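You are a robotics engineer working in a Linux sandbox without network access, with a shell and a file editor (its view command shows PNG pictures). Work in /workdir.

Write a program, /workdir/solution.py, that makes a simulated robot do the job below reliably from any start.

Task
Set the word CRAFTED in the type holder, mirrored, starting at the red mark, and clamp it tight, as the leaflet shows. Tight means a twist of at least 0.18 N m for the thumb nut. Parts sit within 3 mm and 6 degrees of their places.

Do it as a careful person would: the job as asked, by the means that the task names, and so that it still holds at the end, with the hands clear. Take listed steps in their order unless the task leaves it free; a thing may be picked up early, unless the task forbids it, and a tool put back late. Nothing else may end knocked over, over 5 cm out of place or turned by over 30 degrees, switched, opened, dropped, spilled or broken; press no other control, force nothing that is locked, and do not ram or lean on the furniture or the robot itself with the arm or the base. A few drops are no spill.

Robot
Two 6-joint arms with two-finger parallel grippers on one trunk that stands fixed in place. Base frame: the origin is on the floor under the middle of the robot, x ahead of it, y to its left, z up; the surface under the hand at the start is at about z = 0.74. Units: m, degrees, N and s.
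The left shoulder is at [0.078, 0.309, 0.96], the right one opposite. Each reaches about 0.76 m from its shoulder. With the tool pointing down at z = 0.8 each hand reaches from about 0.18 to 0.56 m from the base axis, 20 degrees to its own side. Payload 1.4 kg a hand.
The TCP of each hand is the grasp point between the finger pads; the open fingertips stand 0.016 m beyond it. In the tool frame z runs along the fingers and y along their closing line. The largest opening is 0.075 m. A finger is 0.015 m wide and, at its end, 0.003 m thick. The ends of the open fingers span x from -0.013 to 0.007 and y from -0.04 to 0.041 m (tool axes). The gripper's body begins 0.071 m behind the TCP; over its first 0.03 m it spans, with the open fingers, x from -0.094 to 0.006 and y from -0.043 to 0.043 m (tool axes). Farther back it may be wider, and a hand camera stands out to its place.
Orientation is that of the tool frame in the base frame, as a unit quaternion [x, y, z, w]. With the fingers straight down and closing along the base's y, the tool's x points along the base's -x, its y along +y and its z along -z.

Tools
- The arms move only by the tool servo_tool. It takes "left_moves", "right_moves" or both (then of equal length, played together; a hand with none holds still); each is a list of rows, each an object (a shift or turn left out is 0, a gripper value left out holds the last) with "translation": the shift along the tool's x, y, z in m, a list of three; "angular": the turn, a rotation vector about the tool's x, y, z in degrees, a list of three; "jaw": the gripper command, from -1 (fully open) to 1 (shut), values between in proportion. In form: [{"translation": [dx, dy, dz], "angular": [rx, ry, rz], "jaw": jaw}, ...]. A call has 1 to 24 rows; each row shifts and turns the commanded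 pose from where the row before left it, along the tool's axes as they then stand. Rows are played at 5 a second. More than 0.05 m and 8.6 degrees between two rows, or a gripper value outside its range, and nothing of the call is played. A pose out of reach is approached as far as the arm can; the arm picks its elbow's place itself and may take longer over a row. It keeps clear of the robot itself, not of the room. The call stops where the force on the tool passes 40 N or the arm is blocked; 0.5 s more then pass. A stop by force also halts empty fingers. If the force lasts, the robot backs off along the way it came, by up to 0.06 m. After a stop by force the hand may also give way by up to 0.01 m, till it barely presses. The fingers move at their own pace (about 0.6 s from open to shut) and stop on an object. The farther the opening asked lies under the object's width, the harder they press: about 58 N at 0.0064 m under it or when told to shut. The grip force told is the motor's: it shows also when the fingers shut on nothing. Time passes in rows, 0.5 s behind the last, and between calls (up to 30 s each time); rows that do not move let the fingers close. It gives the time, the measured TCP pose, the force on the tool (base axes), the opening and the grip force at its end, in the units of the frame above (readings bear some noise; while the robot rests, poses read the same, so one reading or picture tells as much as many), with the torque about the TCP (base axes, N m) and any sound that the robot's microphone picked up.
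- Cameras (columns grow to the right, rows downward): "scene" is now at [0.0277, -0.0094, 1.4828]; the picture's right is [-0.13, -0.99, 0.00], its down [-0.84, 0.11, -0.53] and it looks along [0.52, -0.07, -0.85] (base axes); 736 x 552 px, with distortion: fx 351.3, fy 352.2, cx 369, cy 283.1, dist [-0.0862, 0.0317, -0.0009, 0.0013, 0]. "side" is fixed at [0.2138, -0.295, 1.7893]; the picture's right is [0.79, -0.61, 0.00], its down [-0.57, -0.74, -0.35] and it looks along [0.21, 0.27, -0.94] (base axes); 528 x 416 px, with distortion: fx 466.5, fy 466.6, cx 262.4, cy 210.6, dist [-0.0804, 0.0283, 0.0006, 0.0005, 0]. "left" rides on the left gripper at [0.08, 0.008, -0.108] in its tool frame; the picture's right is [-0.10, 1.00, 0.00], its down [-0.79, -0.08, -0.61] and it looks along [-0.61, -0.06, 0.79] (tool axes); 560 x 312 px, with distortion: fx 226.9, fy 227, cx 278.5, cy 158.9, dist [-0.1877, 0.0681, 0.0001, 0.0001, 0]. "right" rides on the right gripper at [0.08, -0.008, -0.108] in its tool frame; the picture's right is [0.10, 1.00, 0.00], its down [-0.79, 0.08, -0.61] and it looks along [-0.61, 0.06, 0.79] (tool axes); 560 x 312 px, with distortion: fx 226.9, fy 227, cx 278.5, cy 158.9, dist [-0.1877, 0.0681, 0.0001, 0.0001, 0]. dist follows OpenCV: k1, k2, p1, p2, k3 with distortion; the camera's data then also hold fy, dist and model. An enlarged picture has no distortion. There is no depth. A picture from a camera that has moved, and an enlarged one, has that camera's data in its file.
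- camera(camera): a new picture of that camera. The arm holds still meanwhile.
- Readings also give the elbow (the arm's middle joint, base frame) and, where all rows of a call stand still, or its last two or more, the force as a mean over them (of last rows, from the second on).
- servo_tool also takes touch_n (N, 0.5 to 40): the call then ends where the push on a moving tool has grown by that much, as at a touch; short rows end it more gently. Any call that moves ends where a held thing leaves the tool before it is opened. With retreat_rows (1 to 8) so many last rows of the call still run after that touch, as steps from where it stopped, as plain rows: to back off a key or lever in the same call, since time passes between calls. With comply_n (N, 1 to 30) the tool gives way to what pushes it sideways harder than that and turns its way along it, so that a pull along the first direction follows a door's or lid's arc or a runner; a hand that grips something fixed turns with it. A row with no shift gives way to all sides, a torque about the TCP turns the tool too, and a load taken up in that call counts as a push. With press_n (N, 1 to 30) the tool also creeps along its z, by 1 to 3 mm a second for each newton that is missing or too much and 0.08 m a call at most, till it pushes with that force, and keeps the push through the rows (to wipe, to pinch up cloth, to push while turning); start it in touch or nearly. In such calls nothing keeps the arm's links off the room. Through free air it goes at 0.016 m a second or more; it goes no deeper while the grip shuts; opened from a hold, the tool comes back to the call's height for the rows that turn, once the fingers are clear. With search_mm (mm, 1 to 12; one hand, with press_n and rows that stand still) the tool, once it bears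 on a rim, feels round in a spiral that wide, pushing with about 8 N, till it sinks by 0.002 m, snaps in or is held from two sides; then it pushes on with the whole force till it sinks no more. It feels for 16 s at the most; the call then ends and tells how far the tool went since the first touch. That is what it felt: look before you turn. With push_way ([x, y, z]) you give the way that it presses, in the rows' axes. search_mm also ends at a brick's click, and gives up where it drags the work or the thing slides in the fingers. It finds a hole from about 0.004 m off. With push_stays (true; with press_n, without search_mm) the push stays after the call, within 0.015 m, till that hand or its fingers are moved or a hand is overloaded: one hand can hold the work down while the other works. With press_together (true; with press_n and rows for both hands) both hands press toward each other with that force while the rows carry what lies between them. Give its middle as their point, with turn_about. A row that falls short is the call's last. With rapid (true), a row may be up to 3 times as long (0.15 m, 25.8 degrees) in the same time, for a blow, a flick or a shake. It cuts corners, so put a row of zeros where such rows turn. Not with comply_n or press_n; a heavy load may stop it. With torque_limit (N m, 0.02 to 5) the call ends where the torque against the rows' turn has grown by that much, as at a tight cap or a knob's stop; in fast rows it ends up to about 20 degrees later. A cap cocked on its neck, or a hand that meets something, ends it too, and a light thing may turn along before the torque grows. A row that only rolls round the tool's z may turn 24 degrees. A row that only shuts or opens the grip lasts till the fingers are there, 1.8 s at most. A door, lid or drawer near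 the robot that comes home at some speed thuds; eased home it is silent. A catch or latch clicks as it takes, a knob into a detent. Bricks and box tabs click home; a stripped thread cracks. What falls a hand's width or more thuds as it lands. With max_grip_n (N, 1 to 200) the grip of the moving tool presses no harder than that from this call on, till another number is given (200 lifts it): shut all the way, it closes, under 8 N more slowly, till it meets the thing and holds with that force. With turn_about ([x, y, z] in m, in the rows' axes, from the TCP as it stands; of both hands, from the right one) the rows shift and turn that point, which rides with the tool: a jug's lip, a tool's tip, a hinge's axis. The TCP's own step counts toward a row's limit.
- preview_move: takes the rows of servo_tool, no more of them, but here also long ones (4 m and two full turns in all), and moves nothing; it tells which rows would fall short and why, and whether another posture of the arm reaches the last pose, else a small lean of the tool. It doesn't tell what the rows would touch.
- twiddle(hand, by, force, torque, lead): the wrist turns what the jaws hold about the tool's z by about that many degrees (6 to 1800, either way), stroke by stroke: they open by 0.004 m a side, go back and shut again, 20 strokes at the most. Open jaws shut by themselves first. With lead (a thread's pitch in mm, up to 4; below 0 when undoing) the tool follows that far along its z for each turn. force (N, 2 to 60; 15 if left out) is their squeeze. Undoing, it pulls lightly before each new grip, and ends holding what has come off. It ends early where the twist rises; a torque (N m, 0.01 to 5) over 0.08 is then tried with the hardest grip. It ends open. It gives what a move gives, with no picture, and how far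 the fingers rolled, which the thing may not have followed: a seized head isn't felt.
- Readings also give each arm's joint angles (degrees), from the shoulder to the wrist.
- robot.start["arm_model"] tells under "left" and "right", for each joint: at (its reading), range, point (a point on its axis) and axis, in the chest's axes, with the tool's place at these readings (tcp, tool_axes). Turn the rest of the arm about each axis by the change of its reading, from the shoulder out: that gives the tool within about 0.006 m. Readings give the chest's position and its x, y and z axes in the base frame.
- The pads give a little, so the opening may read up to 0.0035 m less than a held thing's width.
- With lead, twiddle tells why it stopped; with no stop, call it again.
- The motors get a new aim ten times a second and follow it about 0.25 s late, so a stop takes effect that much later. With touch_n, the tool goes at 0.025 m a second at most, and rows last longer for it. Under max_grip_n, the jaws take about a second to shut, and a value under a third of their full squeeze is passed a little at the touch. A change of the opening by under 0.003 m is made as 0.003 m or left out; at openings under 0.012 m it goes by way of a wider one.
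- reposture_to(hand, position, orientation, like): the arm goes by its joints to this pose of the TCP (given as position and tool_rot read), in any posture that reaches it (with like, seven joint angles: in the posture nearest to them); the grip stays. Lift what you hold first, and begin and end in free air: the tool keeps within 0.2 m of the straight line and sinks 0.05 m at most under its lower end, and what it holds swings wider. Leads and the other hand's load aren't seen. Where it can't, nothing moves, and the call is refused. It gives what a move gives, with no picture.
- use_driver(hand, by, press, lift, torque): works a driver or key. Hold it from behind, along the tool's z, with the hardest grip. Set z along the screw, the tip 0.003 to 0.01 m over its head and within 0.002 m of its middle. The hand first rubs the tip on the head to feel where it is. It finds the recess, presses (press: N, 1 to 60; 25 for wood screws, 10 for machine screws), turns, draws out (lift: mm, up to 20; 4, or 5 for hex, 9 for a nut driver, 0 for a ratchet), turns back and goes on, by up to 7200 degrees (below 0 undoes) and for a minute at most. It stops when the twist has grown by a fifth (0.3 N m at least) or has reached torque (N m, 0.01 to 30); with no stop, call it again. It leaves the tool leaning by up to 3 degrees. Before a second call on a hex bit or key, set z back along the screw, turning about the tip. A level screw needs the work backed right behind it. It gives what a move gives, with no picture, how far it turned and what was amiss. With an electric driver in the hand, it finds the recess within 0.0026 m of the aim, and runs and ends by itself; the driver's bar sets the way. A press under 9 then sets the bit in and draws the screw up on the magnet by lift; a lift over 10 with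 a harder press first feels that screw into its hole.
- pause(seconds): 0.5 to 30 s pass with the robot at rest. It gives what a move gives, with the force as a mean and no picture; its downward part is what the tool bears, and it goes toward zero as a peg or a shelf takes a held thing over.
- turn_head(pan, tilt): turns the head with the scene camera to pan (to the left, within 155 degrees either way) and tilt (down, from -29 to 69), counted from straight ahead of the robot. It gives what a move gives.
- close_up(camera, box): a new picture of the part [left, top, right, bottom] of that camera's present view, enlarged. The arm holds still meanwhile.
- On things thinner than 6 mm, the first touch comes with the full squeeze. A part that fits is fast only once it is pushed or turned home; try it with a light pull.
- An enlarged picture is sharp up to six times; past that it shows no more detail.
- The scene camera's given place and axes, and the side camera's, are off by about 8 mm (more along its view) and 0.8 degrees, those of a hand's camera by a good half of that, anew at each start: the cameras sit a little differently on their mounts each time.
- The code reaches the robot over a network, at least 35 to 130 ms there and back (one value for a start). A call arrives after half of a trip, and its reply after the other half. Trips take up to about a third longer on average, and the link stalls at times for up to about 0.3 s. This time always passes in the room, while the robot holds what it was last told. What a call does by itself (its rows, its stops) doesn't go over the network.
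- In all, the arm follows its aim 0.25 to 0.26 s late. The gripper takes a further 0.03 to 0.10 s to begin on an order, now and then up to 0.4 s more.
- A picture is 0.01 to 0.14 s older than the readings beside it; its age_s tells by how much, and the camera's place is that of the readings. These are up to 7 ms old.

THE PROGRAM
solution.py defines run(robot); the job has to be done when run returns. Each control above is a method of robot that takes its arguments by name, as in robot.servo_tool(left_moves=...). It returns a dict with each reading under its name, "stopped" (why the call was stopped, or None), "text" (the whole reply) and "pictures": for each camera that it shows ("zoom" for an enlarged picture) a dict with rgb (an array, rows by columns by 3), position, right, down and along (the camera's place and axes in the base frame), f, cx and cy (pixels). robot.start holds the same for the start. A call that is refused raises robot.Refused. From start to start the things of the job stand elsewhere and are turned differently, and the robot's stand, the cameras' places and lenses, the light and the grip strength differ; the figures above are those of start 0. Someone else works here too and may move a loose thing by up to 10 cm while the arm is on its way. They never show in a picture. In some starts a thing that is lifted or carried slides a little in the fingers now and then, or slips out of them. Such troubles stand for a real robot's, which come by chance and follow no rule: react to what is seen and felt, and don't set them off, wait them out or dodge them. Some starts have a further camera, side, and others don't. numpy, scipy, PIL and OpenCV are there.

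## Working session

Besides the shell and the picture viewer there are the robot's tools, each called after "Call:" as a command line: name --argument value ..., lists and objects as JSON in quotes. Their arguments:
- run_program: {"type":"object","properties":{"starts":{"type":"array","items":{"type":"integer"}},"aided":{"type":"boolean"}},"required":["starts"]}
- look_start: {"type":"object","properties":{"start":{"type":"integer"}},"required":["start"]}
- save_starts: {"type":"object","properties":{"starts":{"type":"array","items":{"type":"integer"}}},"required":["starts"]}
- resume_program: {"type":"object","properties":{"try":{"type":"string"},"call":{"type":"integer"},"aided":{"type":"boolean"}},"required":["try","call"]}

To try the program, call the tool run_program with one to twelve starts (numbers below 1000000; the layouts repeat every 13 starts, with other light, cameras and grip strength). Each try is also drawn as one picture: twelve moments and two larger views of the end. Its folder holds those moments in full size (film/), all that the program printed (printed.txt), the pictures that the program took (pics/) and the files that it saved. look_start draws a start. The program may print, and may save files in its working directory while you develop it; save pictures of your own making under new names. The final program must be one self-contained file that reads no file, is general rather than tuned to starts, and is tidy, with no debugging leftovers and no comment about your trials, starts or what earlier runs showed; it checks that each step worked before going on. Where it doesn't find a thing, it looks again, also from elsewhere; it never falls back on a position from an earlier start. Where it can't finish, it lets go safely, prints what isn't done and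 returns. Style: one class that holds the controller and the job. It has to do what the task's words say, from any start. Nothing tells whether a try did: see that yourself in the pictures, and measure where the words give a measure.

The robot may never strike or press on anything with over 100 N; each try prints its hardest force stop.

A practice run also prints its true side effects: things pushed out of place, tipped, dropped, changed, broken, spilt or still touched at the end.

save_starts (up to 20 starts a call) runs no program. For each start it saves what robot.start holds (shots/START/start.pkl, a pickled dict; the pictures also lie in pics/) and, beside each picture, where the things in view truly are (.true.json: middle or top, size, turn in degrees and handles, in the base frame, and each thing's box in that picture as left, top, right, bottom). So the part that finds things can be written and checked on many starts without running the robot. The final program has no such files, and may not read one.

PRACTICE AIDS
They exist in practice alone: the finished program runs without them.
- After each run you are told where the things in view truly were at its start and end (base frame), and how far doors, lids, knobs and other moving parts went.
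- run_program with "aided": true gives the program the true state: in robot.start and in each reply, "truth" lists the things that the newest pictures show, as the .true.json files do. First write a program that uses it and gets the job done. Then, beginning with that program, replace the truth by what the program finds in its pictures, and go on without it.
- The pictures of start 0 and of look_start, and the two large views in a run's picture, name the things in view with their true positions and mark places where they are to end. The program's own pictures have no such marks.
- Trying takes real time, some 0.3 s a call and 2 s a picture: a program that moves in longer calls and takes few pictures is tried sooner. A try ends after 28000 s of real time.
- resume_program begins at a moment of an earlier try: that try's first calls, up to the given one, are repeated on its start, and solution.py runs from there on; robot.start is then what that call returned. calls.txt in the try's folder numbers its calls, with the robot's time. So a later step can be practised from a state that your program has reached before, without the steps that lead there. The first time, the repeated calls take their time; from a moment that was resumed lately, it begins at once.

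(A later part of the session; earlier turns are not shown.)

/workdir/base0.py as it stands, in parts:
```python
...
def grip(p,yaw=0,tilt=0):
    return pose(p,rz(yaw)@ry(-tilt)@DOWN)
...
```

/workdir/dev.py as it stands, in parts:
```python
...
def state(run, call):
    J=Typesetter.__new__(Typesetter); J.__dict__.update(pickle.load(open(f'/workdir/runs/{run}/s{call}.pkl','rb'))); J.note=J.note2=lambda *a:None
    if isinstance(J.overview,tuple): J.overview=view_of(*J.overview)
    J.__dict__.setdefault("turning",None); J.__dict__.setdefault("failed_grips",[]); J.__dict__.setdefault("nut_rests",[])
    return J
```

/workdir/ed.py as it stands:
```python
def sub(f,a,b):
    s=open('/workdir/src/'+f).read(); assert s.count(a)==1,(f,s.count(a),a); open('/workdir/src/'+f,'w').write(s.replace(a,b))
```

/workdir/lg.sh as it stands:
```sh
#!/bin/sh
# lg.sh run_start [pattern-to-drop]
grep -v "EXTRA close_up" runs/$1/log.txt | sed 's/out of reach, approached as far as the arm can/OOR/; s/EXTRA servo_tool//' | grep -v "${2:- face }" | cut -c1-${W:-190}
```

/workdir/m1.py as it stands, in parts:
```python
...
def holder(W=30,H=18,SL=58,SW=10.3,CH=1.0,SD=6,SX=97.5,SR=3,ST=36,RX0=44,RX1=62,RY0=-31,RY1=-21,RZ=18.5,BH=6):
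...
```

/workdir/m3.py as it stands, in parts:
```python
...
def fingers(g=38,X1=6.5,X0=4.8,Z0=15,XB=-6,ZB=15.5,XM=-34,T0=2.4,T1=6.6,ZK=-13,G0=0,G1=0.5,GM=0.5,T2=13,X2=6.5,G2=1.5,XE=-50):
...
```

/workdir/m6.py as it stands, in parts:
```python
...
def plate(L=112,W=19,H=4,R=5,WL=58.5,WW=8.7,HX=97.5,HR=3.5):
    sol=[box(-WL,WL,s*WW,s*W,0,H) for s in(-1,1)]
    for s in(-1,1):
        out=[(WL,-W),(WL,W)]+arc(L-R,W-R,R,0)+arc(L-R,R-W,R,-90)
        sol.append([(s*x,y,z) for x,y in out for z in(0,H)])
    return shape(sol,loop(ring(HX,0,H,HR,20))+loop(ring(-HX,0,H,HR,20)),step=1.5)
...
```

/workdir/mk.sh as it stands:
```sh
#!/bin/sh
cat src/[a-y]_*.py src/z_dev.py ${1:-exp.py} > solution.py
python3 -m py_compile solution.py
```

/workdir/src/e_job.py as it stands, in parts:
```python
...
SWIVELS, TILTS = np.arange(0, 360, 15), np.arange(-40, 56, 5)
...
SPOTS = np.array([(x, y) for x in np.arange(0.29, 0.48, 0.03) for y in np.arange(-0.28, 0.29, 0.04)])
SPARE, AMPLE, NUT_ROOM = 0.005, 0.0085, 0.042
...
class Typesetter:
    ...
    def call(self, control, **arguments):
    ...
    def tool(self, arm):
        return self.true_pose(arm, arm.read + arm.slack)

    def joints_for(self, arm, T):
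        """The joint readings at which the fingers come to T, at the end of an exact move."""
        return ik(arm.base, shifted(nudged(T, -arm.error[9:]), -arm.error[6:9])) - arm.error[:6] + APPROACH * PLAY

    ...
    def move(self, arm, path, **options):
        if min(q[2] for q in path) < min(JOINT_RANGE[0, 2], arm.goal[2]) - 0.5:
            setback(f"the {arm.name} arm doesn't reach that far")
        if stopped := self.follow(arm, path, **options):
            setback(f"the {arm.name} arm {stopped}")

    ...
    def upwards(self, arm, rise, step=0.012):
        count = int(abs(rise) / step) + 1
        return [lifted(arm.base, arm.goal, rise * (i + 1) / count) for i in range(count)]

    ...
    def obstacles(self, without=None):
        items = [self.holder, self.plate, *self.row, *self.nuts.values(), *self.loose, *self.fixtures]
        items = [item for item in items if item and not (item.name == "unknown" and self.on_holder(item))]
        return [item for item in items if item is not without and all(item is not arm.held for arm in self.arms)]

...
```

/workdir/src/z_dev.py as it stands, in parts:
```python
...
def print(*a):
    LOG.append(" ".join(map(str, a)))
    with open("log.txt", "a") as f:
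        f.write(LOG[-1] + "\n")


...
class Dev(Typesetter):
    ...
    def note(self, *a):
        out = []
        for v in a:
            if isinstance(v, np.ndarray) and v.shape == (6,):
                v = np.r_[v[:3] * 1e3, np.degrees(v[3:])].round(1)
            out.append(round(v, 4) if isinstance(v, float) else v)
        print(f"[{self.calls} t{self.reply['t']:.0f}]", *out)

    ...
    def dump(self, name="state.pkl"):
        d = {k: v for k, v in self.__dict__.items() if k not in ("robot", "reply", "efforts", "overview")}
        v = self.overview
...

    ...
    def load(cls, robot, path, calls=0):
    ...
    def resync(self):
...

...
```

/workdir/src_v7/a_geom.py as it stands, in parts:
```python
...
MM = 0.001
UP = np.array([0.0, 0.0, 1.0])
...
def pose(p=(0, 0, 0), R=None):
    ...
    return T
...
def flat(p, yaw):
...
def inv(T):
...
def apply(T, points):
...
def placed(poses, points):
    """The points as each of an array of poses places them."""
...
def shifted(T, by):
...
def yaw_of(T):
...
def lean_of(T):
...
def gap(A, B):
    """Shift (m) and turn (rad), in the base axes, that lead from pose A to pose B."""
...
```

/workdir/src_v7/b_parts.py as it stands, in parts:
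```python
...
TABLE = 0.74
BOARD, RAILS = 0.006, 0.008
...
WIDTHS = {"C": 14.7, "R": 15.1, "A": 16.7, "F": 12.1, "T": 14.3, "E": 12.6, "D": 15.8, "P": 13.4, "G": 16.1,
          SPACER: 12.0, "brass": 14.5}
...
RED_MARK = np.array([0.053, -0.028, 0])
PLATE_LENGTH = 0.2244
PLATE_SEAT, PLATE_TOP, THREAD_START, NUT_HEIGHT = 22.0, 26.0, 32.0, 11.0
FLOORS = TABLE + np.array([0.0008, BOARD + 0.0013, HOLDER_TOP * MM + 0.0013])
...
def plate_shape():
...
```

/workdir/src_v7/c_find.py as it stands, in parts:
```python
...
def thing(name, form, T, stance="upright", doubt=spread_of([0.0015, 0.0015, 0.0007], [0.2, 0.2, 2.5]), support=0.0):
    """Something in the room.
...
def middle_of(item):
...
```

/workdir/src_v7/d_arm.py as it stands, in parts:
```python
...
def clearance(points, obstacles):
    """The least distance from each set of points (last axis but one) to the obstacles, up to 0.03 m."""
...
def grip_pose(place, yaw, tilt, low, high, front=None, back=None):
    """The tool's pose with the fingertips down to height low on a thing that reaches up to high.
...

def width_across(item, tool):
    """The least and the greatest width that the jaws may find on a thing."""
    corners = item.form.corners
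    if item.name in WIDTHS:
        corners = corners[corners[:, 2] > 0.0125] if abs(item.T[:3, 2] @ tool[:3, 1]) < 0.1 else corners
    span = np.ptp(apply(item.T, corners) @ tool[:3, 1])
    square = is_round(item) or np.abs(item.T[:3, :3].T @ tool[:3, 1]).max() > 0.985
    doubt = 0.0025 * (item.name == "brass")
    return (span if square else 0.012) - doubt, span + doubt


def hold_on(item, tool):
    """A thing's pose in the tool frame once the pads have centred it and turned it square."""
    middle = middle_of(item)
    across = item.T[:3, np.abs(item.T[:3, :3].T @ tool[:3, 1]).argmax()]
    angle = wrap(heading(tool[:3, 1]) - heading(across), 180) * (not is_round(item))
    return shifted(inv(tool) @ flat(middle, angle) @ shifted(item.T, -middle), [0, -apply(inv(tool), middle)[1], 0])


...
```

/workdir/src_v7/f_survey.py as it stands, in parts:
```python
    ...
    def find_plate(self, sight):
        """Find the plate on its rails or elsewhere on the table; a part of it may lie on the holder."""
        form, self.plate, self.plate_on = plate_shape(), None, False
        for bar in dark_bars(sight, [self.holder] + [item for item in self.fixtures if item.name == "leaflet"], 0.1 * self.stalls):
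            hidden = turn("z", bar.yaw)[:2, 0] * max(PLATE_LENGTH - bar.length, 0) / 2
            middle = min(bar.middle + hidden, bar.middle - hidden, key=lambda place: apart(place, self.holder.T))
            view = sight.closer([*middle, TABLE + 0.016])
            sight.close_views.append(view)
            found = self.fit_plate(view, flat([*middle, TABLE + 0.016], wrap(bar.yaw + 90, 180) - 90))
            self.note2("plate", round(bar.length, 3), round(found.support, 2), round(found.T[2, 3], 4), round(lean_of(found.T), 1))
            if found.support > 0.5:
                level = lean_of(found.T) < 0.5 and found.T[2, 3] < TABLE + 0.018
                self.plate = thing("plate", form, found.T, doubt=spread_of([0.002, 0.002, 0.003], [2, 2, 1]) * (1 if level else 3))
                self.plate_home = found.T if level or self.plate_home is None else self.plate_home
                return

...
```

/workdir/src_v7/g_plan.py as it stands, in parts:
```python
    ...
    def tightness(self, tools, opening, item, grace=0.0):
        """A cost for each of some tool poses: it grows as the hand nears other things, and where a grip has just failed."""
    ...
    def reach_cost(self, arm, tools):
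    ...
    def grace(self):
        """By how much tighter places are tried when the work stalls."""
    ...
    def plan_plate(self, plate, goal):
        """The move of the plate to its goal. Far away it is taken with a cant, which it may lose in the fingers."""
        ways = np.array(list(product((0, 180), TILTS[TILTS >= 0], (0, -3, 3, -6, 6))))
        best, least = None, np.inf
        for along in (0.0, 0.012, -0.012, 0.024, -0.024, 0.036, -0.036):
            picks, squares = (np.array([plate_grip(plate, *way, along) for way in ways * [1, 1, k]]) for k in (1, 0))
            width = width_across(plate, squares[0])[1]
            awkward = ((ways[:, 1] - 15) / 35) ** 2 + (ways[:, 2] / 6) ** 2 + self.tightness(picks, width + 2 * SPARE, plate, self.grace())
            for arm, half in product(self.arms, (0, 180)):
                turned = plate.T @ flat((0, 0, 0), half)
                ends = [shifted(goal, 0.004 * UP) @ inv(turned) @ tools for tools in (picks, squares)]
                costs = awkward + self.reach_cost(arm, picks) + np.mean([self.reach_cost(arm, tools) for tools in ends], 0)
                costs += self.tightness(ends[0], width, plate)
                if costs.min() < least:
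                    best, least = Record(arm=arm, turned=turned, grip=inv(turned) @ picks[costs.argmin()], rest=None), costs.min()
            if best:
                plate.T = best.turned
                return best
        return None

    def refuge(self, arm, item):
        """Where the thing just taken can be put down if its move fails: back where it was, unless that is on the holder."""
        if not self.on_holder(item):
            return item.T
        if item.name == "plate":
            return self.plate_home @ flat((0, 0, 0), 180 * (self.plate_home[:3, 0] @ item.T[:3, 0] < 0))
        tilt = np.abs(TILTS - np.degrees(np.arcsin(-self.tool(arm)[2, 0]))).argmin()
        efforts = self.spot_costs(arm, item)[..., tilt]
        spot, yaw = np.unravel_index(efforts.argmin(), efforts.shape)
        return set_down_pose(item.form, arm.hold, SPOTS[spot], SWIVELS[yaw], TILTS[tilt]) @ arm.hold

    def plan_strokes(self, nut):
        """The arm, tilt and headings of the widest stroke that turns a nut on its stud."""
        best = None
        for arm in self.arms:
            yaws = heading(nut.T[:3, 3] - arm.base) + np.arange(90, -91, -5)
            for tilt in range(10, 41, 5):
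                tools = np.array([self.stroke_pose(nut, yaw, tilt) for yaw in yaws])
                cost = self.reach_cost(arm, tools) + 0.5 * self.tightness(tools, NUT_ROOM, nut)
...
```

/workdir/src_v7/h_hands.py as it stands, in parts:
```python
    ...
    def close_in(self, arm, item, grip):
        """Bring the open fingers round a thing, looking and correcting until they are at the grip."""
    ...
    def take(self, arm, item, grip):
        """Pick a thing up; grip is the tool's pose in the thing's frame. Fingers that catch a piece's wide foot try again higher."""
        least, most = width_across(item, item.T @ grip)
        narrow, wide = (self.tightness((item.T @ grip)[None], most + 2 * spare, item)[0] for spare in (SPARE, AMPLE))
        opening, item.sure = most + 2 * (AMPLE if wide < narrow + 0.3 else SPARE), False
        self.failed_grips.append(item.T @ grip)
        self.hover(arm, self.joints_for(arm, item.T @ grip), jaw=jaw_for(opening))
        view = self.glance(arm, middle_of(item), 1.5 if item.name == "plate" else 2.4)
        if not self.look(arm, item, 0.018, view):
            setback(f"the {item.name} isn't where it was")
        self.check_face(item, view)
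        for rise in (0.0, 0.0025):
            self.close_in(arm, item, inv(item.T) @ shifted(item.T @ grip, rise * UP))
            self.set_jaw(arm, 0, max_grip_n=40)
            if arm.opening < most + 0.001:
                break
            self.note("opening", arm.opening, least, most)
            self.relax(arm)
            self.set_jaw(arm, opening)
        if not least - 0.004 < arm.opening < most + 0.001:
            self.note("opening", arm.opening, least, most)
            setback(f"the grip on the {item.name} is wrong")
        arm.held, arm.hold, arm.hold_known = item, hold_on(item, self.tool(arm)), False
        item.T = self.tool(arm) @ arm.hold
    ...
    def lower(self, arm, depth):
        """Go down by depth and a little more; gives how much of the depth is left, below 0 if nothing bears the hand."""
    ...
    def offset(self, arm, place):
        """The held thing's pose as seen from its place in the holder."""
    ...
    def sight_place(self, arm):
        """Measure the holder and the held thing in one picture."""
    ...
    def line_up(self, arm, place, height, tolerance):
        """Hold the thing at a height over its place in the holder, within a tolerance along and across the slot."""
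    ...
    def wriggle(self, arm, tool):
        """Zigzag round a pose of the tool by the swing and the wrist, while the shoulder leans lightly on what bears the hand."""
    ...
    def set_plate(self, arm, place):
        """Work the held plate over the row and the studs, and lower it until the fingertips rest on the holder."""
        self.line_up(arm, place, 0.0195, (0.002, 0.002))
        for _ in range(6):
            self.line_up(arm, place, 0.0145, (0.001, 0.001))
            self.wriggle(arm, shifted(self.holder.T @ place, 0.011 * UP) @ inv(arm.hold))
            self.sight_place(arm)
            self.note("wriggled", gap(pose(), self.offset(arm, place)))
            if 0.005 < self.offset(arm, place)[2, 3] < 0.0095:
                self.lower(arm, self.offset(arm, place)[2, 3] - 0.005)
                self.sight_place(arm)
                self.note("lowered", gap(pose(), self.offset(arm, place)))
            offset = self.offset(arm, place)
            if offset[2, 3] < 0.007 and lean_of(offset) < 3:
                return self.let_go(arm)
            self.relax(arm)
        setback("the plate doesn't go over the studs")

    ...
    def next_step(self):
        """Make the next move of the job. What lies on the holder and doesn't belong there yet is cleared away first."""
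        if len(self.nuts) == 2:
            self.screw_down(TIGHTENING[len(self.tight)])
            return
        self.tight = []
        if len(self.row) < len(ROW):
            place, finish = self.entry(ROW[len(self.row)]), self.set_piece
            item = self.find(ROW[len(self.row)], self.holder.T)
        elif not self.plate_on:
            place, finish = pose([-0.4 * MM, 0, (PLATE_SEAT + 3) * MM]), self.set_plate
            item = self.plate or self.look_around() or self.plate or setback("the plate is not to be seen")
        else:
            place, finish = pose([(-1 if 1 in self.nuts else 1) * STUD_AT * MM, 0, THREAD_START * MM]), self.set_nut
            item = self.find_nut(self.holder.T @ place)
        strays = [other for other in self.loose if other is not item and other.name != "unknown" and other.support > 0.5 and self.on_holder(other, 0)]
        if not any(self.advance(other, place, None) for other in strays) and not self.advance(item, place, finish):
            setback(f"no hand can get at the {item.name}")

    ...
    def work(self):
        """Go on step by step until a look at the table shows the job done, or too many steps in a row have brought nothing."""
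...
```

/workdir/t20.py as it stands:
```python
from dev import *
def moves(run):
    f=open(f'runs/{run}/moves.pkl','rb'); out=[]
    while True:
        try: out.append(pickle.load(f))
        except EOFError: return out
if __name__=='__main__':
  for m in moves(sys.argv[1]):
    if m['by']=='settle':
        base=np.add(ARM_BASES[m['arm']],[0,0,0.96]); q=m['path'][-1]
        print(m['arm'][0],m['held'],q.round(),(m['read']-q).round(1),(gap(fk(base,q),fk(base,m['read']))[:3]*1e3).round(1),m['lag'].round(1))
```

```bash
cd /workdir; sed -n 60,319p src/a_geom.py
```

```text
    return (degrees + period / 2) % period - period / 2


def heading(v):
    return float(np.degrees(np.arctan2(v[1], v[0])))


def yaw_of(T):
    return heading(T[:3, 0])


def lean_of(T):
    return float(np.degrees(np.arccos(np.clip(T[2, 2], -1, 1))))


def rotvec(R):
    return Rotation.from_matrix(R).as_rotvec()


def gap(A, B):
    """Shift (m) and turn (rad), in the base axes, that lead from pose A to pose B."""
    return np.r_[B[:3, 3] - A[:3, 3], rotvec(B[:3, :3] @ A[:3, :3].T)]


def nudged(T, twist):
    return pose(T[:3, 3] + twist[:3], Rotation.from_rotvec(twist[3:]).as_matrix() @ T[:3, :3])


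def apart(A, B):
    """Distance in the table's plane between two poses or points."""
    a, b = (np.asarray(v)[:2, 3] if np.ndim(v) == 2 else np.asarray(v)[:2] for v in (A, B))
    return float(np.linalg.norm(a - b))


# ---------------------------------------------------------------- shapes

def slab(x0, x1, y0, y1, z):
    return [(x, y, z) for x in (x0, x1) for y in (y0, y1)]


def box(x0, x1, y0, y1, z0, z1):
    return slab(x0, x1, y0, y1, z0) + slab(x0, x1, y0, y1, z1)


def ring(x, y, z, r, n=24):
    return [(x + r * np.cos(a), y + r * np.sin(a), z) for a in np.arange(n) * 2 * np.pi / n]


def loop(points):
    return [(p, q) for p, q in zip(points, list(points[1:]) + [points[0]])]


def planes_of(corners):
    return np.unique(ConvexHull(np.array(corners, float)).equations.round(6), axis=0) * [1, 1, 1, MM]


def shape(solids, marks=(), step=1.0, tones=None, creases=True, veils=()):
    """A rigid thing made of convex solids (corner lists, mm), with points sampled on its edges.

    Marks are further lines on its surface, veils are solids that only hide what lies behind them.
    Solids of one tone show no edge where they are flush.
    """
    lines = []
    for corners in solids:
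        hull = ConvexHull(np.array(corners, float))
        for i, others in enumerate(hull.neighbors):
            for k, j in enumerate(others):
                if i < j and hull.equations[i, :3] @ hull.equations[j, :3] < 0.9999:
                    lines.append((*hull.points[np.delete(hull.simplices[i], k)], False))
    lines += [(np.array(p, float), np.array(q, float), True) for p, q in marks]
    points, tangents, marked = [], [], []
    for p, q, mark in lines:
        n = int(round(np.linalg.norm(q - p) / step + 0.2 * mark))
        points += [p + (q - p) * (i + 0.5) / n for i in range(n)]
        tangents += [unit(q - p)] * n
        marked += [mark] * n
    hulls = [planes_of(corners) for corners in [*solids, *veils]]
    corners = np.concatenate([np.array(c, float) for c in [*solids, *veils]]) * MM
    return Record(hulls=hulls, tones=tones or [0] * len(hulls), corners=corners, creases=creases,
                  points=np.array(points) * MM, tangents=np.array(tangents), marked=np.array(marked))


def joined(parts):
    """One shape out of several (shape, pose) parts."""
    hulls = [planes @ inv(T) for form, T in parts for planes in form.hulls]
    tones = [tone + 10 * k for k, (form, _) in enumerate(parts) for tone in form.tones]
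    columns = zip(*[(apply(T, form.corners), apply(T, form.points), form.tangents @ T[:3, :3].T, form.marked) for form, T in parts])
    corners, points, tangents, marked = map(np.concatenate, columns)
    return Record(hulls=hulls, tones=tones, corners=corners, creases=True, points=points, tangents=tangents, marked=marked)


def cast(form, T, origin, rays, margin=0.0):
    """Distance, surface normal and tone where each ray first meets the shape."""
    origin, rays = apply(inv(T), origin), rays @ T[:3, :3]
    depth, normal, tone = np.full(len(rays), np.inf), np.zeros((len(rays), 3)), np.full(len(rays), -1)
    for planes, colour in zip(form.hulls, form.tones):
        slope = rays @ planes[:, :3].T
        slope[np.abs(slope) < 1e-9] = 1e-9
        t = -(planes[:, :3] @ origin + planes[:, 3] - margin) / slope
        entries = np.where(slope < 0, t, -np.inf)
        enter, leave = entries.max(1), np.where(slope > 0, t, np.inf).min(1)
        hit = (enter < leave) & (enter > 0) & (enter < depth)
        depth[hit], normal[hit], tone[hit] = enter[hit], planes[entries.argmax(1)[hit], :3], colour
    return depth, normal, tone


# ---------------------------------------------------------------- pictures

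def camera_pose(picture):
    axes = np.column_stack([picture[k] for k in ("right", "down", "along")])
    return pose(picture["position"], Rotation.from_matrix(axes).as_matrix())


def view_of(picture, T):
    """An enlarged picture (no distortion) taken from camera pose T."""
    rgb = np.asarray(picture["rgb"], np.float32)
    soft = cv2.GaussianBlur(np.sqrt(rgb + 6), (0, 0), 0.9)
    gx, gy = (cv2.Sobel(soft, cv2.CV_32F, *order, scale=0.125) for order in ((1, 0), (0, 1)))
    grain = float(np.median(np.sqrt((gx ** 2).sum(2))))
    return Record(rgb=rgb, soft=soft, gx=gx, gy=gy, grain=grain, T=T, f=float(picture["f"]),
                  centre=np.array([picture["cx"], picture["cy"]], float), size=np.array(rgb.shape[1::-1]))


def project(view, points):
    local = apply(inv(view.T), points)
    return view.centre + view.f * local[..., :2] / np.maximum(local[..., 2:], 0.01)


def rays_of(view, pixels):
    xy = (np.asarray(pixels, float) - view.centre) / view.f
    return unit(np.concatenate([xy, np.ones_like(xy[..., :1])], -1)) @ view.T[:3, :3].T


def on_plane(view, pixels, z):
    rays = rays_of(view, pixels)
    return view.T[:3, 3] + rays * (z - view.T[2, 3]) / rays[..., 2:]


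def inside(view, pixels, border=2):
    return np.all((pixels > border) & (pixels < view.size - 1 - border), -1)


def sample(image, pixels):
    grid = np.asarray(pixels, np.float32)
    flat_grid = grid.reshape(len(grid), -1, 2)
    values = cv2.remap(image, flat_grid[..., 0], flat_grid[..., 1], cv2.INTER_LINEAR, borderMode=cv2.BORDER_REPLICATE)
    return values.reshape(grid.shape[:-1] + image.shape[2:])


def edge_pixels(view, T, points, tangents):
    """Pixels of a shape's edge points, and the edges' normals in the picture."""
    world = apply(T, points)
    pixels = project(view, world)
    along = unit(project(view, world + 1e-4 * tangents @ T[:3, :3].T) - pixels)
    return world, pixels, along[:, ::-1] * [-1, 1]


def visible_edges(view, form, T, covers=()):
    """Indices of the edge points that show in the view; covers are (shape, pose) pairs that may hide them."""
    world, pixels, normals = edge_pixels(view, T, form.points, form.tangents)
    keep = np.flatnonzero(inside(view, pixels, 4) & (apply(inv(view.T), world)[:, 2] > 0.03))
    eye = view.T[:3, 3]
    pixels, normals, distance = pixels[keep], normals[keep], np.linalg.norm(world[keep] - eye, axis=1)
    straight = rays_of(view, pixels)
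    shows = cast(form, T, eye, straight, -0.03 * MM)[0] > distance - 0.3 * MM
    for other, place in covers:
        shows &= cast(other, place, eye, straight, 0.6 * MM)[0] > distance - 2 * MM
    (d1, n1, t1), (d2, n2, t2) = (cast(form, T, eye, rays_of(view, pixels + s * normals)) for s in (-0.6, 0.6))
    step = np.abs(np.minimum(d1, 9) - np.minimum(d2, 9)) > 1.5 * MM + 6 * distance / view.f
    differs = (t1 != t2) | form.creases & (((n1 * n2).sum(1) < 0.87) & (t1 >= 0) | step)
    shows &= differs | form.marked[keep]
    return keep[shows][np.sort(np.unique(np.round(pixels[shows] / 2) @ [1, 4096], return_index=True)[1])]


def balance(normals):
    """Weights of edge points that keep one direction from outvoting the others."""
    weights = 1 / (((normals @ normals[::len(normals) // 100 + 1].T) ** 8).mean(1) + 0.1)
    return weights / weights.sum()


def edge_strength(view, pixels, normals):
    """From 0 to 1: how clearly the picture has an edge of that direction at each pixel."""
    gx, gy = sample(view.gx, pixels), sample(view.gy, pixels)
    nx, ny = (normals[:, k].reshape((-1,) + (1,) * (gx.ndim - 1)) for k in (0, 1))
    across, along = ((gx * nx + gy * ny) ** 2).sum(-1), ((gy * nx - gx * ny) ** 2).sum(-1)
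    return across / (across + 6 * along + (3.5 * view.grain + 0.04) ** 2) * inside(view, pixels, 1)


def best_shift(view, form, T, covers, reach):
    """Slide the shape's edges over the picture by up to reach (m); gives the score and the moved pose."""
    chosen = visible_edges(view, form, T, covers)
    if len(chosen) < 12:
        return 0.0, T
    chosen = chosen[::len(chosen) // 250 + 1]
    world, pixels, normals = edge_pixels(view, T, form.points[chosen], form.tangents[chosen])
    scale = np.median(apply(inv(view.T), world)[:, 2]) / view.f
    radius = reach / scale
    offsets = np.linspace(-radius, radius, 2 * min(int(radius / 1.5) + 1, 40) + 1)
    grid = np.stack(np.meshgrid(offsets, offsets), -1)
    score = np.tensordot(balance(normals), edge_strength(view, pixels[:, None, None] + grid, normals), 1)
    score = cv2.GaussianBlur(score.astype(np.float32), (0, 0), 0.8) * (1 - 0.08 * (grid ** 2).sum(-1) / radius ** 2)
    best = np.unravel_index(score.argmax(), score.shape)
    return float(score[best]), shifted(T, view.T[:3, :2] @ grid[best] * scale)


def edge_offsets(view, pixels, normals, reach):
    """For each edge point, how far along its normal the picture's edge lies, and how clear it is."""
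    steps = np.arange(-reach - 1, reach + 1.1, 0.5)
    along = normals[:, ::-1] * [1, -1]
    line = pixels[:, None] + normals[:, None] * steps[:, None]
    profile = sum(sample(view.soft, line + k * along[:, None]) for k in (-2, 0, 2)) / 3
    slope = np.linalg.norm(gaussian_filter1d(profile, 0.8, axis=1, order=1, mode="nearest"), axis=2) * 2
    clear = slope ** 2 / (slope ** 2 + (2.5 * view.grain + 0.03) ** 2)
    peak = (slope[:, 1:-1] >= slope[:, :-2]) & (slope[:, 1:-1] > slope[:, 2:])
    merit = peak * (clear * slope ** 0.3)[:, 1:-1] * np.exp(-0.5 * (steps[1:-1] / (0.6 * reach)) ** 2)
    rows, best = np.arange(len(pixels)), merit.argmax(1) + 1
    before, at, after = (slope[rows, best + k] for k in (-1, 0, 1))
    fine = np.clip(0.5 * (before - after) / np.minimum(before - 2 * at + after, -1e-9), -1, 1)
    return steps[best] + 0.5 * fine, clear[rows, best] * (merit.max(1) > 0)


def refine(sights, T, prior, spread, covers=(), reaches=(8, 6, 4, 3, 2, 2)):
    """Fit a rigid group to the edges in pictures; each sight is a view and its (shape, pose in the group) parts.

    prior is the expected pose and spread its uncertainty: a 6 x 6 covariance of gap(prior, T).
    """
    stiffness = np.linalg.inv(spread)
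    support, count, information = 0.0, 0, stiffness
    for round_, reach in enumerate(reaches):
        if round_ % 3 == 0:
            chosen = [(view, form, place, visible_edges(view, form, T @ place, list(covers) + [
                (other, T @ at) for other, at in parts if at is not place])) for view, parts in sights for form, place in parts]
        rows, offsets, weights, directions = [], [], [], []
        for view, form, place, index in chosen:
            if len(index):
                world, pixels, normals = edge_pixels(view, T @ place, form.points[index], form.tangents[index])
                offset, clear = edge_offsets(view, pixels, normals, reach)
                depth = apply(inv(view.T), world)[:, 2:]
                pull = np.c_[normals * view.f, -((pixels - view.centre) * normals).sum(1)] / depth @ view.T[:3, :3].T
                rows.append(np.c_[pull, np.cross(world - T[:3, 3], pull)])
                offsets.append(offset)
                weights.append(clear)
                directions.append(normals)
        if not rows:
            break
        J, offset, clear, normals = map(np.concatenate, (rows, offsets, weights, directions))
        twist, back = np.zeros(6), gap(T, prior)
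        for scale in (1.0, 0.6, 0.4, 0.3, 0.3):
            weight = clear / (1 + ((offset - J @ twist) / (scale * reach)) ** 2) ** 2
            weight *= min(1.0, 150 / len(offset)) / (0.35 * reach) ** 2
            information = J.T @ (J * weight[:, None]) + stiffness
            twist = np.linalg.solve(information, J.T @ (weight * offset) + stiffness @ back)
        T = nudged(T, twist)
        support, count = float(clear * np.exp(-0.5 * ((offset - J @ twist) / 0.8) ** 2) @ balance(normals)), len(offset)
    return Record(T=T, support=support, count=count, spread=np.linalg.inv(information))


def spread_of(shift, degrees):
    """Covariance of a pose from its uncertainty in place (m) and in turn, each one number or one for each base axis."""
    return np.diag(np.r_[np.broadcast_to(shift, 3), np.radians(np.broadcast_to(degrees, 3))] ** 2)
```

```bash
cd /workdir; python3 - <<'EOF'
from ed import sub
# deeper grip, plate let go a little higher
sub('h_hands.py', '''            self.close_in(arm, item, inv(item.T) @ shifted(item.T @ grip, rise * UP))
''', '''            self.close_in(arm, item, inv(item.T) @ shifted(item.T @ grip, rise * UP))
            if item.name == "plate":
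                self.move(arm, self.upwards(arm, -0.004, 0.002))
''')
sub('h_hands.py', '''"""Pick a thing up; grip is the tool's pose in the thing's frame. Fingers that catch a piece's wide foot try again higher."""''',
 '''"""Pick a thing up; grip is the tool's pose in the thing's frame.

        Fingers that catch a piece's wide foot try again higher. On the thin plate they go deeper, or until they touch what is under it.
        """''')
sub('h_hands.py', 'pose([-0.4 * MM, 0, (PLATE_SEAT + 3) * MM]), self.set_plate', 'pose([-0.4 * MM, 0, (PLATE_SEAT + 6) * MM]), self.set_plate')
sub('h_hands.py', '''        self.line_up(arm, place, 0.0195, (0.002, 0.002))
        for _ in range(6):
            self.line_up(arm, place, 0.0145, (0.001, 0.001))
            self.wriggle(arm, shifted(self.holder.T @ place, 0.011 * UP) @ inv(arm.hold))
            self.sight_place(arm)
            self.note("wriggled", gap(pose(), self.offset(arm, place)))
            if 0.005 < self.offset(arm, place)[2, 3] < 0.0095:
                self.lower(arm, self.offset(arm, place)[2, 3] - 0.005)
''', '''        self.line_up(arm, place, 0.0165, (0.002, 0.002))
        for _ in range(6):
            self.line_up(arm, place, 0.0115, (0.001, 0.001))
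            self.wriggle(arm, shifted(self.holder.T @ place, 0.008 * UP) @ inv(arm.hold))
            self.sight_place(arm)
            self.note("wriggled", gap(pose(), self.offset(arm, place)))
            if 0.003 < self.offset(arm, place)[2, 3] < 0.0065:
                self.lower(arm, 0.0)
''')
sub('h_hands.py', 'if offset[2, 3] < 0.007 and lean_of(offset) < 3:', 'if offset[2, 3] < 0.0045 and lean_of(offset) < 3:')
sub('g_plan.py', 'ends = [shifted(goal, 0.004 * UP) @ inv(turned) @ tools for tools in (picks, squares)]', 'ends = [goal @ inv(turned) @ tools for tools in (picks, squares)]')
# grip on an end
sub('d_arm.py', '''def width_across(item, tool):
    """The least and the greatest width that the jaws may find on a thing."""
    corners = item.form.corners
    if item.name in WIDTHS:
        corners = corners[corners[:, 2] > 0.0125] if abs(item.T[:3, 2] @ tool[:3, 1]) < 0.1 else corners
''', '''def within_jaws(item, tool):
    """The corners of a thing that lie between the open fingers."""
    return item.form.corners[np.abs(apply(inv(tool) @ item.T, item.form.corners)[:, 1]) < 0.05]


def width_across(item, tool):
    """The least and the greatest width that the jaws may find on a thing."""
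    corners = within_jaws(item, tool)
    if item.name in WIDTHS:
        corners = corners[corners[:, 2] > 0.0125] if abs(item.T[:3, 2] @ tool[:3, 1]) < 0.1 else corners
''')
sub('d_arm.py', '''    middle = middle_of(item)
    across = item.T[:3, np.abs(item.T[:3, :3].T @ tool[:3, 1]).argmax()]
''', '''    corners = within_jaws(item, tool)
    middle = apply(item.T, (corners.min(0) + corners.max(0)) / 2)
    across = item.T[:3, np.abs(item.T[:3, :3].T @ tool[:3, 1]).argmax()]
''')
sub('g_plan.py', '''                plate.T = best.turned
                return best
        return None
''', '''                plate.T = best.turned
                return best
        return self.plan_plate_detour(plate)

    def plan_plate_detour(self, plate):
        """The move of a plate that has no room at its sides: by an end, with one finger in its window, to its rails or a free spot."""
        ways = list(product((-PLATE_END, PLATE_END), (-90, 90), TILTS[TILTS >= 10]))
        grips = np.array([grip_pose((end, 0), yaw, tilt, 0.001, 0.004) for end, yaw, tilt in ways])
        opening = width_across(plate, plate.T @ grips[0])[1] + 2 * SPARE
        picks = self.tightness(plate.T @ grips, opening, plate, self.grace() + MM) + [((tilt - 35) / 25) ** 2 for _, _, tilt in ways]
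        spots = np.array([flat([*spot, TABLE], yaw_of(self.holder.T)) for spot in SPOTS])
        room = clearance(placed(spots, plate.form.points), self.obstacles(plate))
        best, least = None, np.inf
        for rest, extra in [(self.plate_home, 0), *zip(spots[room > 0.02], 4 - 50 * room[room > 0.02])]:
            for arm, turned in product(self.arms, (rest, rest @ flat((0, 0, 0), 180))):
                costs = extra + picks + self.reach_cost(arm, plate.T @ grips) + self.reach_cost(arm, turned @ grips)
                if costs.min() < least:
                    costs += self.tightness(turned @ grips, opening, plate)
                if costs.min() < least:
                    best, least = Record(arm=arm, grip=grips[costs.argmin()], rest=turned), costs.min()
        return best
''')
sub('b_parts.py', 'PLATE_LENGTH = 0.2244', 'PLATE_LENGTH, PLATE_END = 0.2244, 0.0855')
EOF
grep -n "within_jaws\|width_across" src/*.py
```

```text
src/d_arm.py:189:def within_jaws(item, tool):
src/d_arm.py:194:def width_across(item, tool):
src/d_arm.py:196:    corners = within_jaws(item, tool)
src/d_arm.py:207:    corners = within_jaws(item, tool)
src/g_plan.py:29:            width = width_across(item, tools[0])[1]
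src/g_plan.py:97:                cost = total[n, y, spot] + self.tightness(tool[None], width_across(item, pick)[1] + 2 * SPARE, item)[0]
src/g_plan.py:108:            width = width_across(plate, squares[0])[1]
src/g_plan.py:126:        opening = width_across(plate, plate.T @ grips[0])[1] + 2 * SPARE
src/h_hands.py:31:        least, most = width_across(item, item.T @ grip)
```

```bash
cd /workdir; python3 - <<'EOF'
from ed import sub
sub('g_plan.py', '''        spots = np.array([flat([*spot, TABLE], yaw_of(self.holder.T)) for spot in SPOTS])
        room = clearance(placed(spots, plate.form.points), self.obstacles(plate))
        best, least = None, np.inf
        for rest, extra in [(self.plate_home, 0), *zip(spots[room > 0.02], 4 - 50 * room[room > 0.02])]:
''', '''        best, least = None, np.inf
        for rest, extra in self.plate_rests():
''')
sub('g_plan.py', '''    def plan_plate_detour(self, plate):
''', '''    def plate_rests(self):
        """Where the plate can be laid down, each with a cost, the best first: its rails, and free spots on the table."""
        spots = np.array([flat([*spot, TABLE], yaw_of(self.holder.T)) for spot in SPOTS])
        room = clearance(placed(spots, plate_shape().points), self.obstacles(self.plate))
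        costs = 4 - 100 * room + 5 * np.linalg.norm(SPOTS - (0.4, 0), axis=1)
        return [(self.plate_home, 0)] * (self.plate_home is not None) + [(spots[k], costs[k]) for k in np.argsort(costs) if room[k] > 0.015]

    def plan_plate_detour(self, plate):
''')
sub('g_plan.py', '''            return self.plate_home @ flat((0, 0, 0), 180 * (self.plate_home[:3, 0] @ item.T[:3, 0] < 0))
''', '''            return next((T @ flat((0, 0, 0), 180 * (T[:3, 0] @ item.T[:3, 0] < 0)) for T, _ in self.plate_rests()), None)
''')
sub('f_survey.py', '''                self.plate_home = found.T if level or self.plate_home is None else self.plate_home
''', '''                self.plate_home = found.T if level and found.T[2, 3] > TABLE + BOARD else self.plate_home
''')
EOF
cat > exp_hold.py <<'EOF'


class Done(Exception):
    pass


class Hold(Dev):
    def set_plate(self, arm, place):
        self.line_up(arm, place, 0.0165, (0.002, 0.002))
        self.note("HOLD", gap(pose(), arm.hold))
        self.call("pause", seconds=0.5)
        self.dump("held.pkl")
        raise Done


def run(robot):
    J = Hold.load(robot, "045_start47/s438.pkl")
    J.calls = 0
    J.loose, J.overview = [], None
    J.resync()
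    with suppress(Done):
        J.work()
EOF
ls runs/045_start47/s43*; ./mk.sh exp_hold.py
```

```text
runs/045_start47/s438.pkl
```

Call:
resume_program --try "045_start47" --call 438 --aided true

```text
start 47: the program ran to its end; ended at 1054 s after 56 calls; force stops 0; side effects: type plate is still touched; picture: runs/051_start47/film.png
truly, at the start (base frame, m): type holder middle [0.536, 0.023, 0.758], turned -94.0 degrees; brass letter c middle [0.521, 0.315, 0.761], turned -39.0 degrees; brass letter r middle [0.654, 0.286, 0.748], turned -173.0 degrees; brass letter a middle [0.422, 0.146, 0.755], turned 36.0 degrees; brass letter f middle [0.6, 0.166, 0.761], turned -113.0 degrees; brass letter t middle [0.54, 0.203, 0.761], turned 89.0 degrees; brass letter e middle [0.403, 0.275, 0.755], turned -11.0 degrees; brass letter d middle [0.603, 0.241, 0.761], turned -1.0 degrees; blank spacer middle [0.45, -0.101, 0.752], turned -166.0 degrees; clamp plate middle [0.574, -0.256, 0.756], turned -85.0 degrees; thumb nut middle [0.504, -0.258, 0.751], turned 95.0 degrees; thumb nut middle [0.365, -0.126, 0.745], turned -15.0 degrees; clamp plate board middle [0.539, -0.26, 0.747], turned -85.0 degrees; yellow duster middle [0.541, 0.534, 0.75], its own corners [[0.682, 0.457, 0.741], [0.616, 0.642, 0.741], [0.437, 0.636, 0.743], [0.431, 0.46, 0.741]], 58% lying open; brass letter p middle [0.487, 0.265, 0.761], turned 89.0 degrees; brass letter g middle [0.54, 0.265, 0.761], turned -94.0 degrees
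truly, at the end (base frame, m): type holder middle [0.536, 0.023, 0.758], turned -94.0 degrees; brass letter c middle [0.533, -0.028, 0.765], turned -94.0 degrees; brass letter r middle [0.534, -0.013, 0.765], turned -94.0 degrees; brass letter a middle [0.535, 0.003, 0.765], turned -94.0 degrees; brass letter f middle [0.536, 0.018, 0.765], turned -94.0 degrees; brass letter t middle [0.537, 0.031, 0.765], turned -94.0 degrees; brass letter e middle [0.538, 0.044, 0.765], turned -94.0 degrees; brass letter d middle [0.539, 0.06, 0.765], turned -93.0 degrees; blank spacer middle [0.54, 0.074, 0.762], turned 87.0 degrees; clamp plate middle [0.536, 0.026, 0.786], turned -94.0 degrees; thumb nut middle [0.501, -0.257, 0.751], turned 95.0 degrees; thumb nut middle [0.365, -0.126, 0.745], turned -15.0 degrees; type holder leaflet middle [0.783, -0.002, 0.873], turned -96.0 degrees; brass letter g middle [0.54, 0.265, 0.761], turned -94.0 degrees; letter board middle [0.54, 0.265, 0.743], turned -90.0 degrees; brass letter p middle [0.487, 0.265, 0.761], turned 89.0 degrees
```

```bash
cd /workdir; d=$(ls runs | tail -1); echo $d; W=200 ./lg.sh $d; tail -2 runs/$d/calls.txt
```

```text
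051_start47
[5 t949] plate 0.23 0.86 0.754 0.1
[7 t949] survey 6 []
[7 t949] advance plate upright right direct [-2.0, 75.0, 35.0, 75.0, 36.0, -102.0]
[12 t962] take plate [-1.4 -0.9  0.7]
[24 t990] line_up plate [ 1.8 -2.2 16.4  0.1  0.1 -0.3]
Looking again, as the right arm doesn't reach that far.
[39 t1016] plate 0.23 0.85 0.754 0.1
[39 t1016] survey 6 []
[39 t1016] advance plate upright right direct [-2.0, 75.0, 35.0, 74.0, 36.0, -101.0]
[45 t1032] take plate [-1.2  0.  -0.8]
[55 t1053] line_up plate [-1.9 -1.  17.  -0.9  0.  -0.1]
[55 t1053] HOLD [  0.3  -0.   11.  170.7   0.4 -54.5]
493 1052.6 s close_up
494 1054.4 s pause
```

```bash
cd /workdir; cat dev.py; python3 - <<'EOF'
from t20 import *
for m in moves('051_start47'):
    print(m['by'], m['arm'][0], m['held'], m['path'][-1].round(1), m['read'].round(1))
EOF
```

```text
import sys,pickle,glob,json,time
exec(compile(''.join(open(f).read() for f in sorted(glob.glob('/workdir/src/[a-y]_*.py'))),'/workdir/all.py','exec'))
open('/workdir/all.py','w').write(''.join(open(f).read() for f in sorted(glob.glob('/workdir/src/[a-y]_*.py'))))
from plot import grid,plot
np.set_printoptions(precision=4,suppress=True,linewidth=170)
def draw(view,parts,T,covers=(),im=None,col=(255,0,255),z=1):
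    if im is None: im=cv2.resize(view.rgb[:,:,::-1].astype(np.uint8),None,fx=z,fy=z,interpolation=cv2.INTER_CUBIC).copy()
    for form,place in parts:
        idx=visible_edges(view,form,T@place,covers)
        for p in project(view,apply(T@place,form.points[idx])):
            cv2.circle(im,(int(((p[0]+.5)*z-.5)*16),int(((p[1]+.5)*z-.5)*16)),10,col,-1,cv2.LINE_AA,4)
    return im
def shapefit(make,par,groups,iters=4,reach=3):
    """groups: list of dict(views,T,covers,prior,spread,kw)"""
    from scipy.spatial import cKDTree
    keys=list(par)
    for it in range(iters):
        A=np.eye(len(keys))*0.5;bb=np.zeros(len(keys))
        for g in groups:
            kw=g.get('kw',{})
            form=make(**par,**kw)
            kws=g.get('kws',[kw]*len(g['views']))
            r=refine([(v,[(make(**par,**k),np.eye(4))]) for v,k in zip(g['views'],kws)],g['T'],g['T'],g['spread'],g.get('covers',()),reaches=(4,3,2,2)); g['T']=T=r.T; g['support']=r.support
            Js=[];o=[];w=[]
            for view,kw in zip(g['views'],kws):
                form=make(**par,**kw)
                D=[]
                for k in keys:
                    f2=make(**{**par,k:par[k]+0.01},**kw)
                    d,i=cKDTree(np.c_[f2.points,np.abs(f2.tangents)*1e-4]).query(np.c_[form.points,np.abs(form.tangents)*1e-4])
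                    dd=(f2.points[i]-form.points)/0.01; dd[d>5e-5]=0; D.append(dd)
                D=np.array(D)
                idx=visible_edges(view,form,T,g.get('covers',()))
                if not len(idx): continue
                world,pix,nor=edge_pixels(view,T,form.points[idx],form.tangents[idx])
                off,cl=edge_offsets(view,pix,nor,reach)
                depth=apply(inv(view.T),world)[:,2:]
                pull=np.c_[nor*view.f,-((pix-view.centre)*nor).sum(1)]/depth@view.T[:3,:3].T
                Js.append(np.c_[pull,np.cross(world-T[:3,3],pull),np.einsum('kni,ni->nk',D[:,idx]@T[:3,:3].T,pull)]);o.append(off);w.append(cl/(1+(off/(0.4*reach))**2))
            J=np.concatenate(Js);o=np.concatenate(o);w=np.concatenate(w)
            H=J.T@(J*w[:,None]);gv=J.T@(w*o); Hp=np.linalg.inv(H[:6,:6]+np.linalg.inv(g['spread']))
            A+=H[6:,6:]-H[6:,:6]@Hp@H[:6,6:]; bb+=gv[6:]-H[6:,:6]@Hp@gv[:6]
        d=np.linalg.solve(A,bb)
        par={k:par[k]+d[i] for i,k in enumerate(keys)}
    print({k:(round(float(par[k]),2),round(float(np.sqrt(np.linalg.inv(A)[i,i])),2)) for i,k in enumerate(keys)},[round(g['support'],2) for g in groups])
    return par

def tool(l,h): return pose(l['read'][h+'_position'],Rotation.from_quat(l['read'][h+'_tool_rot']).as_matrix())
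def state(run, call):
    J=Typesetter.__new__(Typesetter); J.__dict__.update(pickle.load(open(f'/workdir/runs/{run}/s{call}.pkl','rb'))); J.note=J.note2=lambda *a:None
    if isinstance(J.overview,tuple): J.overview=view_of(*J.overview)
    J.__dict__.setdefault("turning",None); J.__dict__.setdefault("failed_grips",[]); J.__dict__.setdefault("nut_rests",[])
    return J
travel r None [  -2.4   70.5   34.7   78.1   35.8 -101.9] [  -2.    70.    35.1   78.8   35.2 -101. ]
settle r None [  -2.4   70.5   34.7   78.1   35.8 -101.9] [  -2.4   70.    35.2   77.7   35.6 -101.7]
settle r None [  -2.3   78.7   27.7   79.3   35.3 -101.9] [  -2.4   78.8   27.4   79.4   35.1 -102.1]
take r None [  -2.3   79.2   27.7   78.9   35.3 -101.9] [  -2.3   78.6   28.4   78.5   35.1 -102. ]
take r plate [  -2.4   76.3   28.7   79.9   35.5 -101.8] [  -2.4   77.    29.1   80.6   35.4 -102. ]
travel r plate [ 27.9  73.2  30.3  58.3  30.2 -55.5] [ 28.3  72.4  34.2  57.7  30.  -56.6]
settle r plate [ 27.9  73.2  30.3  58.3  30.2 -55.5] [ 28.1  73.8  29.8  59.   29.9 -55.4]
settle r plate [ 28.1  77.   25.4  60.   29.4 -55.8] [ 28.1  76.3  27.6  59.2  29.7 -56. ]
settle r plate [ 28.1  77.   25.4  60.   29.4 -55.8] [ 28.2  76.3  27.5  59.7  29.3 -55.6]
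settle r plate [ 28.1  77.   25.4  60.   29.4 -55.8] [ 28.1  77.8  24.3  60.5  29.2 -55.9]
settle r plate [ 28.1  77.   25.4  60.   29.4 -55.8] [ 28.1  76.7  25.9  59.8  29.3 -55.5]
travel r plate [  -2.2   72.5   30.1   80.5   35.3 -101.5] [  -2.9   72.2   32.5   79.9   34.6 -101.2]
settle r plate [  -2.3   73.3   37.1   73.2   35.1 -101.5] [  -2.3   73.4   36.1   72.9   34.9 -101.4]
settle r plate [  -2.3   73.3   37.1   73.2   35.1 -101.5] [  -2.2   73.2   36.7   73.1   35.  -101.4]
lower r plate [  -2.3   75.1   37.1   71.6   35.1 -101.5] [  -2.3   74.7   36.3   72.7   35.  -101.3]
let_go r None [  -2.3   71.3   36.3   75.4   35.  -101.3] [  -2.2   71.9   36.3   75.6   35.2 -101.4]
travel r None [-40.  -5. 105.  73.   0.   0.] [-39.9  -6.1 103.9  73.1   0.2  -0.8]
travel r None [  -2.3   70.2   34.8   77.9   35.6 -101. ] [  -2.    71.6   31.8   80.4   35.3 -100.1]
settle r None [  -2.3   70.2   34.8   77.9   35.6 -101. ] [  -2.2   70.3   34.4   77.9   35.9 -101.1]
settle r None [  -2.3   76.8   31.7   76.8   35.4 -101.4] [  -2.3   76.6   31.7   76.7   35.5 -101.2]
settle r None [  -2.3   76.8   31.7   76.8   35.4 -101.4] [  -2.4   77.    31.4   77.1   35.7 -101.7]
take r None [  -2.3   77.2   31.7   76.4   35.4 -101.4] [  -2.4   76.7   32.4   76.1   35.6 -101.5]
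take r plate [  -2.5   75.3   30.9   78.7   35.8 -101.3] [  -2.3   76.4   30.7   79.4   35.7 -101.2]
travel r plate [ 27.8  74.4  27.9  59.6  30.6 -55.6] [ 28.6  74.6  28.   59.2  30.7 -56.7]
settle r plate [ 27.8  74.4  27.9  59.6  30.6 -55.6] [ 27.8  75.9  27.7  60.7  30.4 -55.9]
settle r plate [ 27.8  74.4  27.9  59.6  30.6 -55.6] [ 27.7  73.7  28.9  59.3  30.5 -55.4]
settle r plate [ 28.2  75.9  28.5  56.9  30.2 -54.9] [ 28.3  76.   28.   57.5  30.1 -55.1]
```

```bash
cd /workdir; python3 - <<'EOF'
from ed import sub
sub('g_plan.py', '''            awkward = ((ways[:, 1] - 15) / 35) ** 2 + (ways[:, 2] / 6) ** 2 + self.tightness(picks, width + 2 * SPARE, plate, self.grace())
''', '''            awkward = ((ways[:, 1] - 15) / 35) ** 2 + (ways[:, 2] / 6) ** 2 + (along / 0.03) ** 2
            awkward += self.tightness(picks, width + 2 * SPARE, plate, self.grace())
''')
sub('g_plan.py', '''            if best:
                plate.T = best.turned
                return best
        return self.plan_plate_detour(plate)
''', '''        if best:
            plate.T = best.turned
        return best or self.plan_plate_detour(plate)
''')
EOF
cat > t22.py <<'EOF'
from dev import *
import os,re
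for d in sorted(glob.glob('runs/045_*')+glob.glob('runs/037_*')):
    L=[l for l in open(d+'/log.txt') if 'advance plate' in l]
    if not L: continue
    c=int(L[0][1:].split()[0]); J=state(d[5:],c); J.plate.floor=FLOORS[0]
    goal=J.holder.T@pose([0,0,0.028]); t=time.time()
    m=J.plan_plate(J.plate,goal)
    print(d[5:],J.holder.T[:2,3].round(3),m.arm.name,J.joints_for(m.arm,J.plate.T@m.grip).round(),J.joints_for(m.arm,goal@m.grip).round(),(m.grip[:3,3]*1e3).round(), 'cant',np.degrees(m.grip[2,1]).round(),round(time.time()-t,1), L[0][L[0].rindex('['):].strip())
EOF
python3 t22.py
```

```text
037_start36 [ 0.489 -0.163] right [-15.  67.  47.  58. -14.  75.] [ 16.  46.  84.  41.  16. -73.] [ 3.  0. 13.] cant 0.0 2.4 [-15.0, 67.0, 47.0, 58.0, -14.0, 75.0]
037_start37 [ 0.479 -0.08 ] right [ -5.  66.  49.  62.  18. -97.] [ 27.  50.  76.  44.  17. -71.] [ 3.  0. 13.] cant 0.0 2.4 [-5.0, 66.0, 49.0, 62.0, 18.0, -97.0]
037_start38 [ 0.51  -0.102] right [ -4.  67.  48.  62. -18.  85.] [ 23.  56.  67.  49.  20. -60.] [ 4. -0. 13.] cant -0.0 2.6 [-4.0, 67.0, 48.0, 62.0, -18.0, 85.0]
037_start39 [ 0.499 -0.078] right [ -4.  66.  49.  62. -15.  86.] [ 27.  56.  66.  48.  13. -57.] [ 3.  0. 13.] cant 0.0 2.5 [-4.0, 66.0, 49.0, 62.0, -15.0, 86.0]
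037_start40 [ 0.513 -0.073] right [ -4.  67.  48.  63. -14.  85.] [ 25.  60.  58.  54.  15. -65.] [ 3.  0. 13.] cant 0.0 2.4 [-4.0, 67.0, 48.0, 63.0, -14.0, 85.0]
037_start41 [0.511 0.022] right [  1.  74.  36.  71.  31. -90.] [ 30.  66.  50.  50.  27. -57.] [ 5. -0. 13.] cant -0.0 2.5 [1.0, 68.0, 48.0, 62.0, 31.0, -90.0]
037_start42 [ 0.522 -0.173] right [-14.  68.  46.  58. -18.  77.] [ 12.  52.  75.  46.  21. -74.] [ 4.  0. 13.] cant 0.0 2.6 [-14.0, 68.0, 46.0, 58.0, -18.0, 77.0]
045_start43 [ 0.487 -0.077] right [ -8.  66.  51.  60.  16. -88.] [ 27.  53.  72.  47.  15. -71.] [ 3.  0. 13.] cant 0.0 2.6 [-8.0, 66.0, 51.0, 60.0, 16.0, -88.0]
045_start44 [ 0.533 -0.129] right [ -9.  61.  58.  53. -17.  81.] [ 22.  51.  75.  42.  11. -63.] [ 3. -0. 13.] cant -0.0 2.6 [-9.0, 61.0, 58.0, 53.0, -17.0, 81.0]
045_start45 [ 0.538 -0.072] right [ -2.  71.  41.  69. -19.  88.] [ 23.  61.  57.  54.  19. -63.] [ 4.  0. 13.] cant 0.0 2.5 [-2.0, 71.0, 41.0, 69.0, -19.0, 88.0]
045_start46 [ 0.529 -0.068] right [ 4. 46. 97. -0. -1.  7.] [ 38.  52.  77.  20. -19.  35.] [-86.  -6.  16.] cant 0.0 2.4 [-6.0, 67.0, 49.0, 61.0, -13.0, 88.0]
045_start47 [0.537 0.027] right [  -2.   75.   35.   75.   36. -102.] [ 29.  68.  47.  44.  28. -56.] [ 5. -1. 12.] cant -3.0 2.4 [-2.0, 75.0, 35.0, 75.0, 36.0, -102.0]
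045_start48 [0.543 0.024] right [ -2.  71.  42.  68.  35. -94.] [ 28.  69.  45.  45.  29. -53.] [ 5. -0. 13.] cant -0.0 2.5 [-2.0, 71.0, 42.0, 68.0, 35.0, -94.0]
045_start49 [ 0.507 -0.169] right [-13.  65.  51.  55. -19.  76.] [ 14.  45.  87.  39.  20. -75.] [ 4.  0. 13.] cant 0.0 2.4 [-13.0, 65.0, 51.0, 55.0, -19.0, 76.0]
045_start50 [ 0.482 -0.078] right [ -5.  65.  51.  61.  18. -97.] [ 27.  50.  77.  44.  17. -71.] [ 3.  0. 13.] cant 0.0 2.3 [-5.0, 65.0, 51.0, 61.0, 18.0, -97.0]
```

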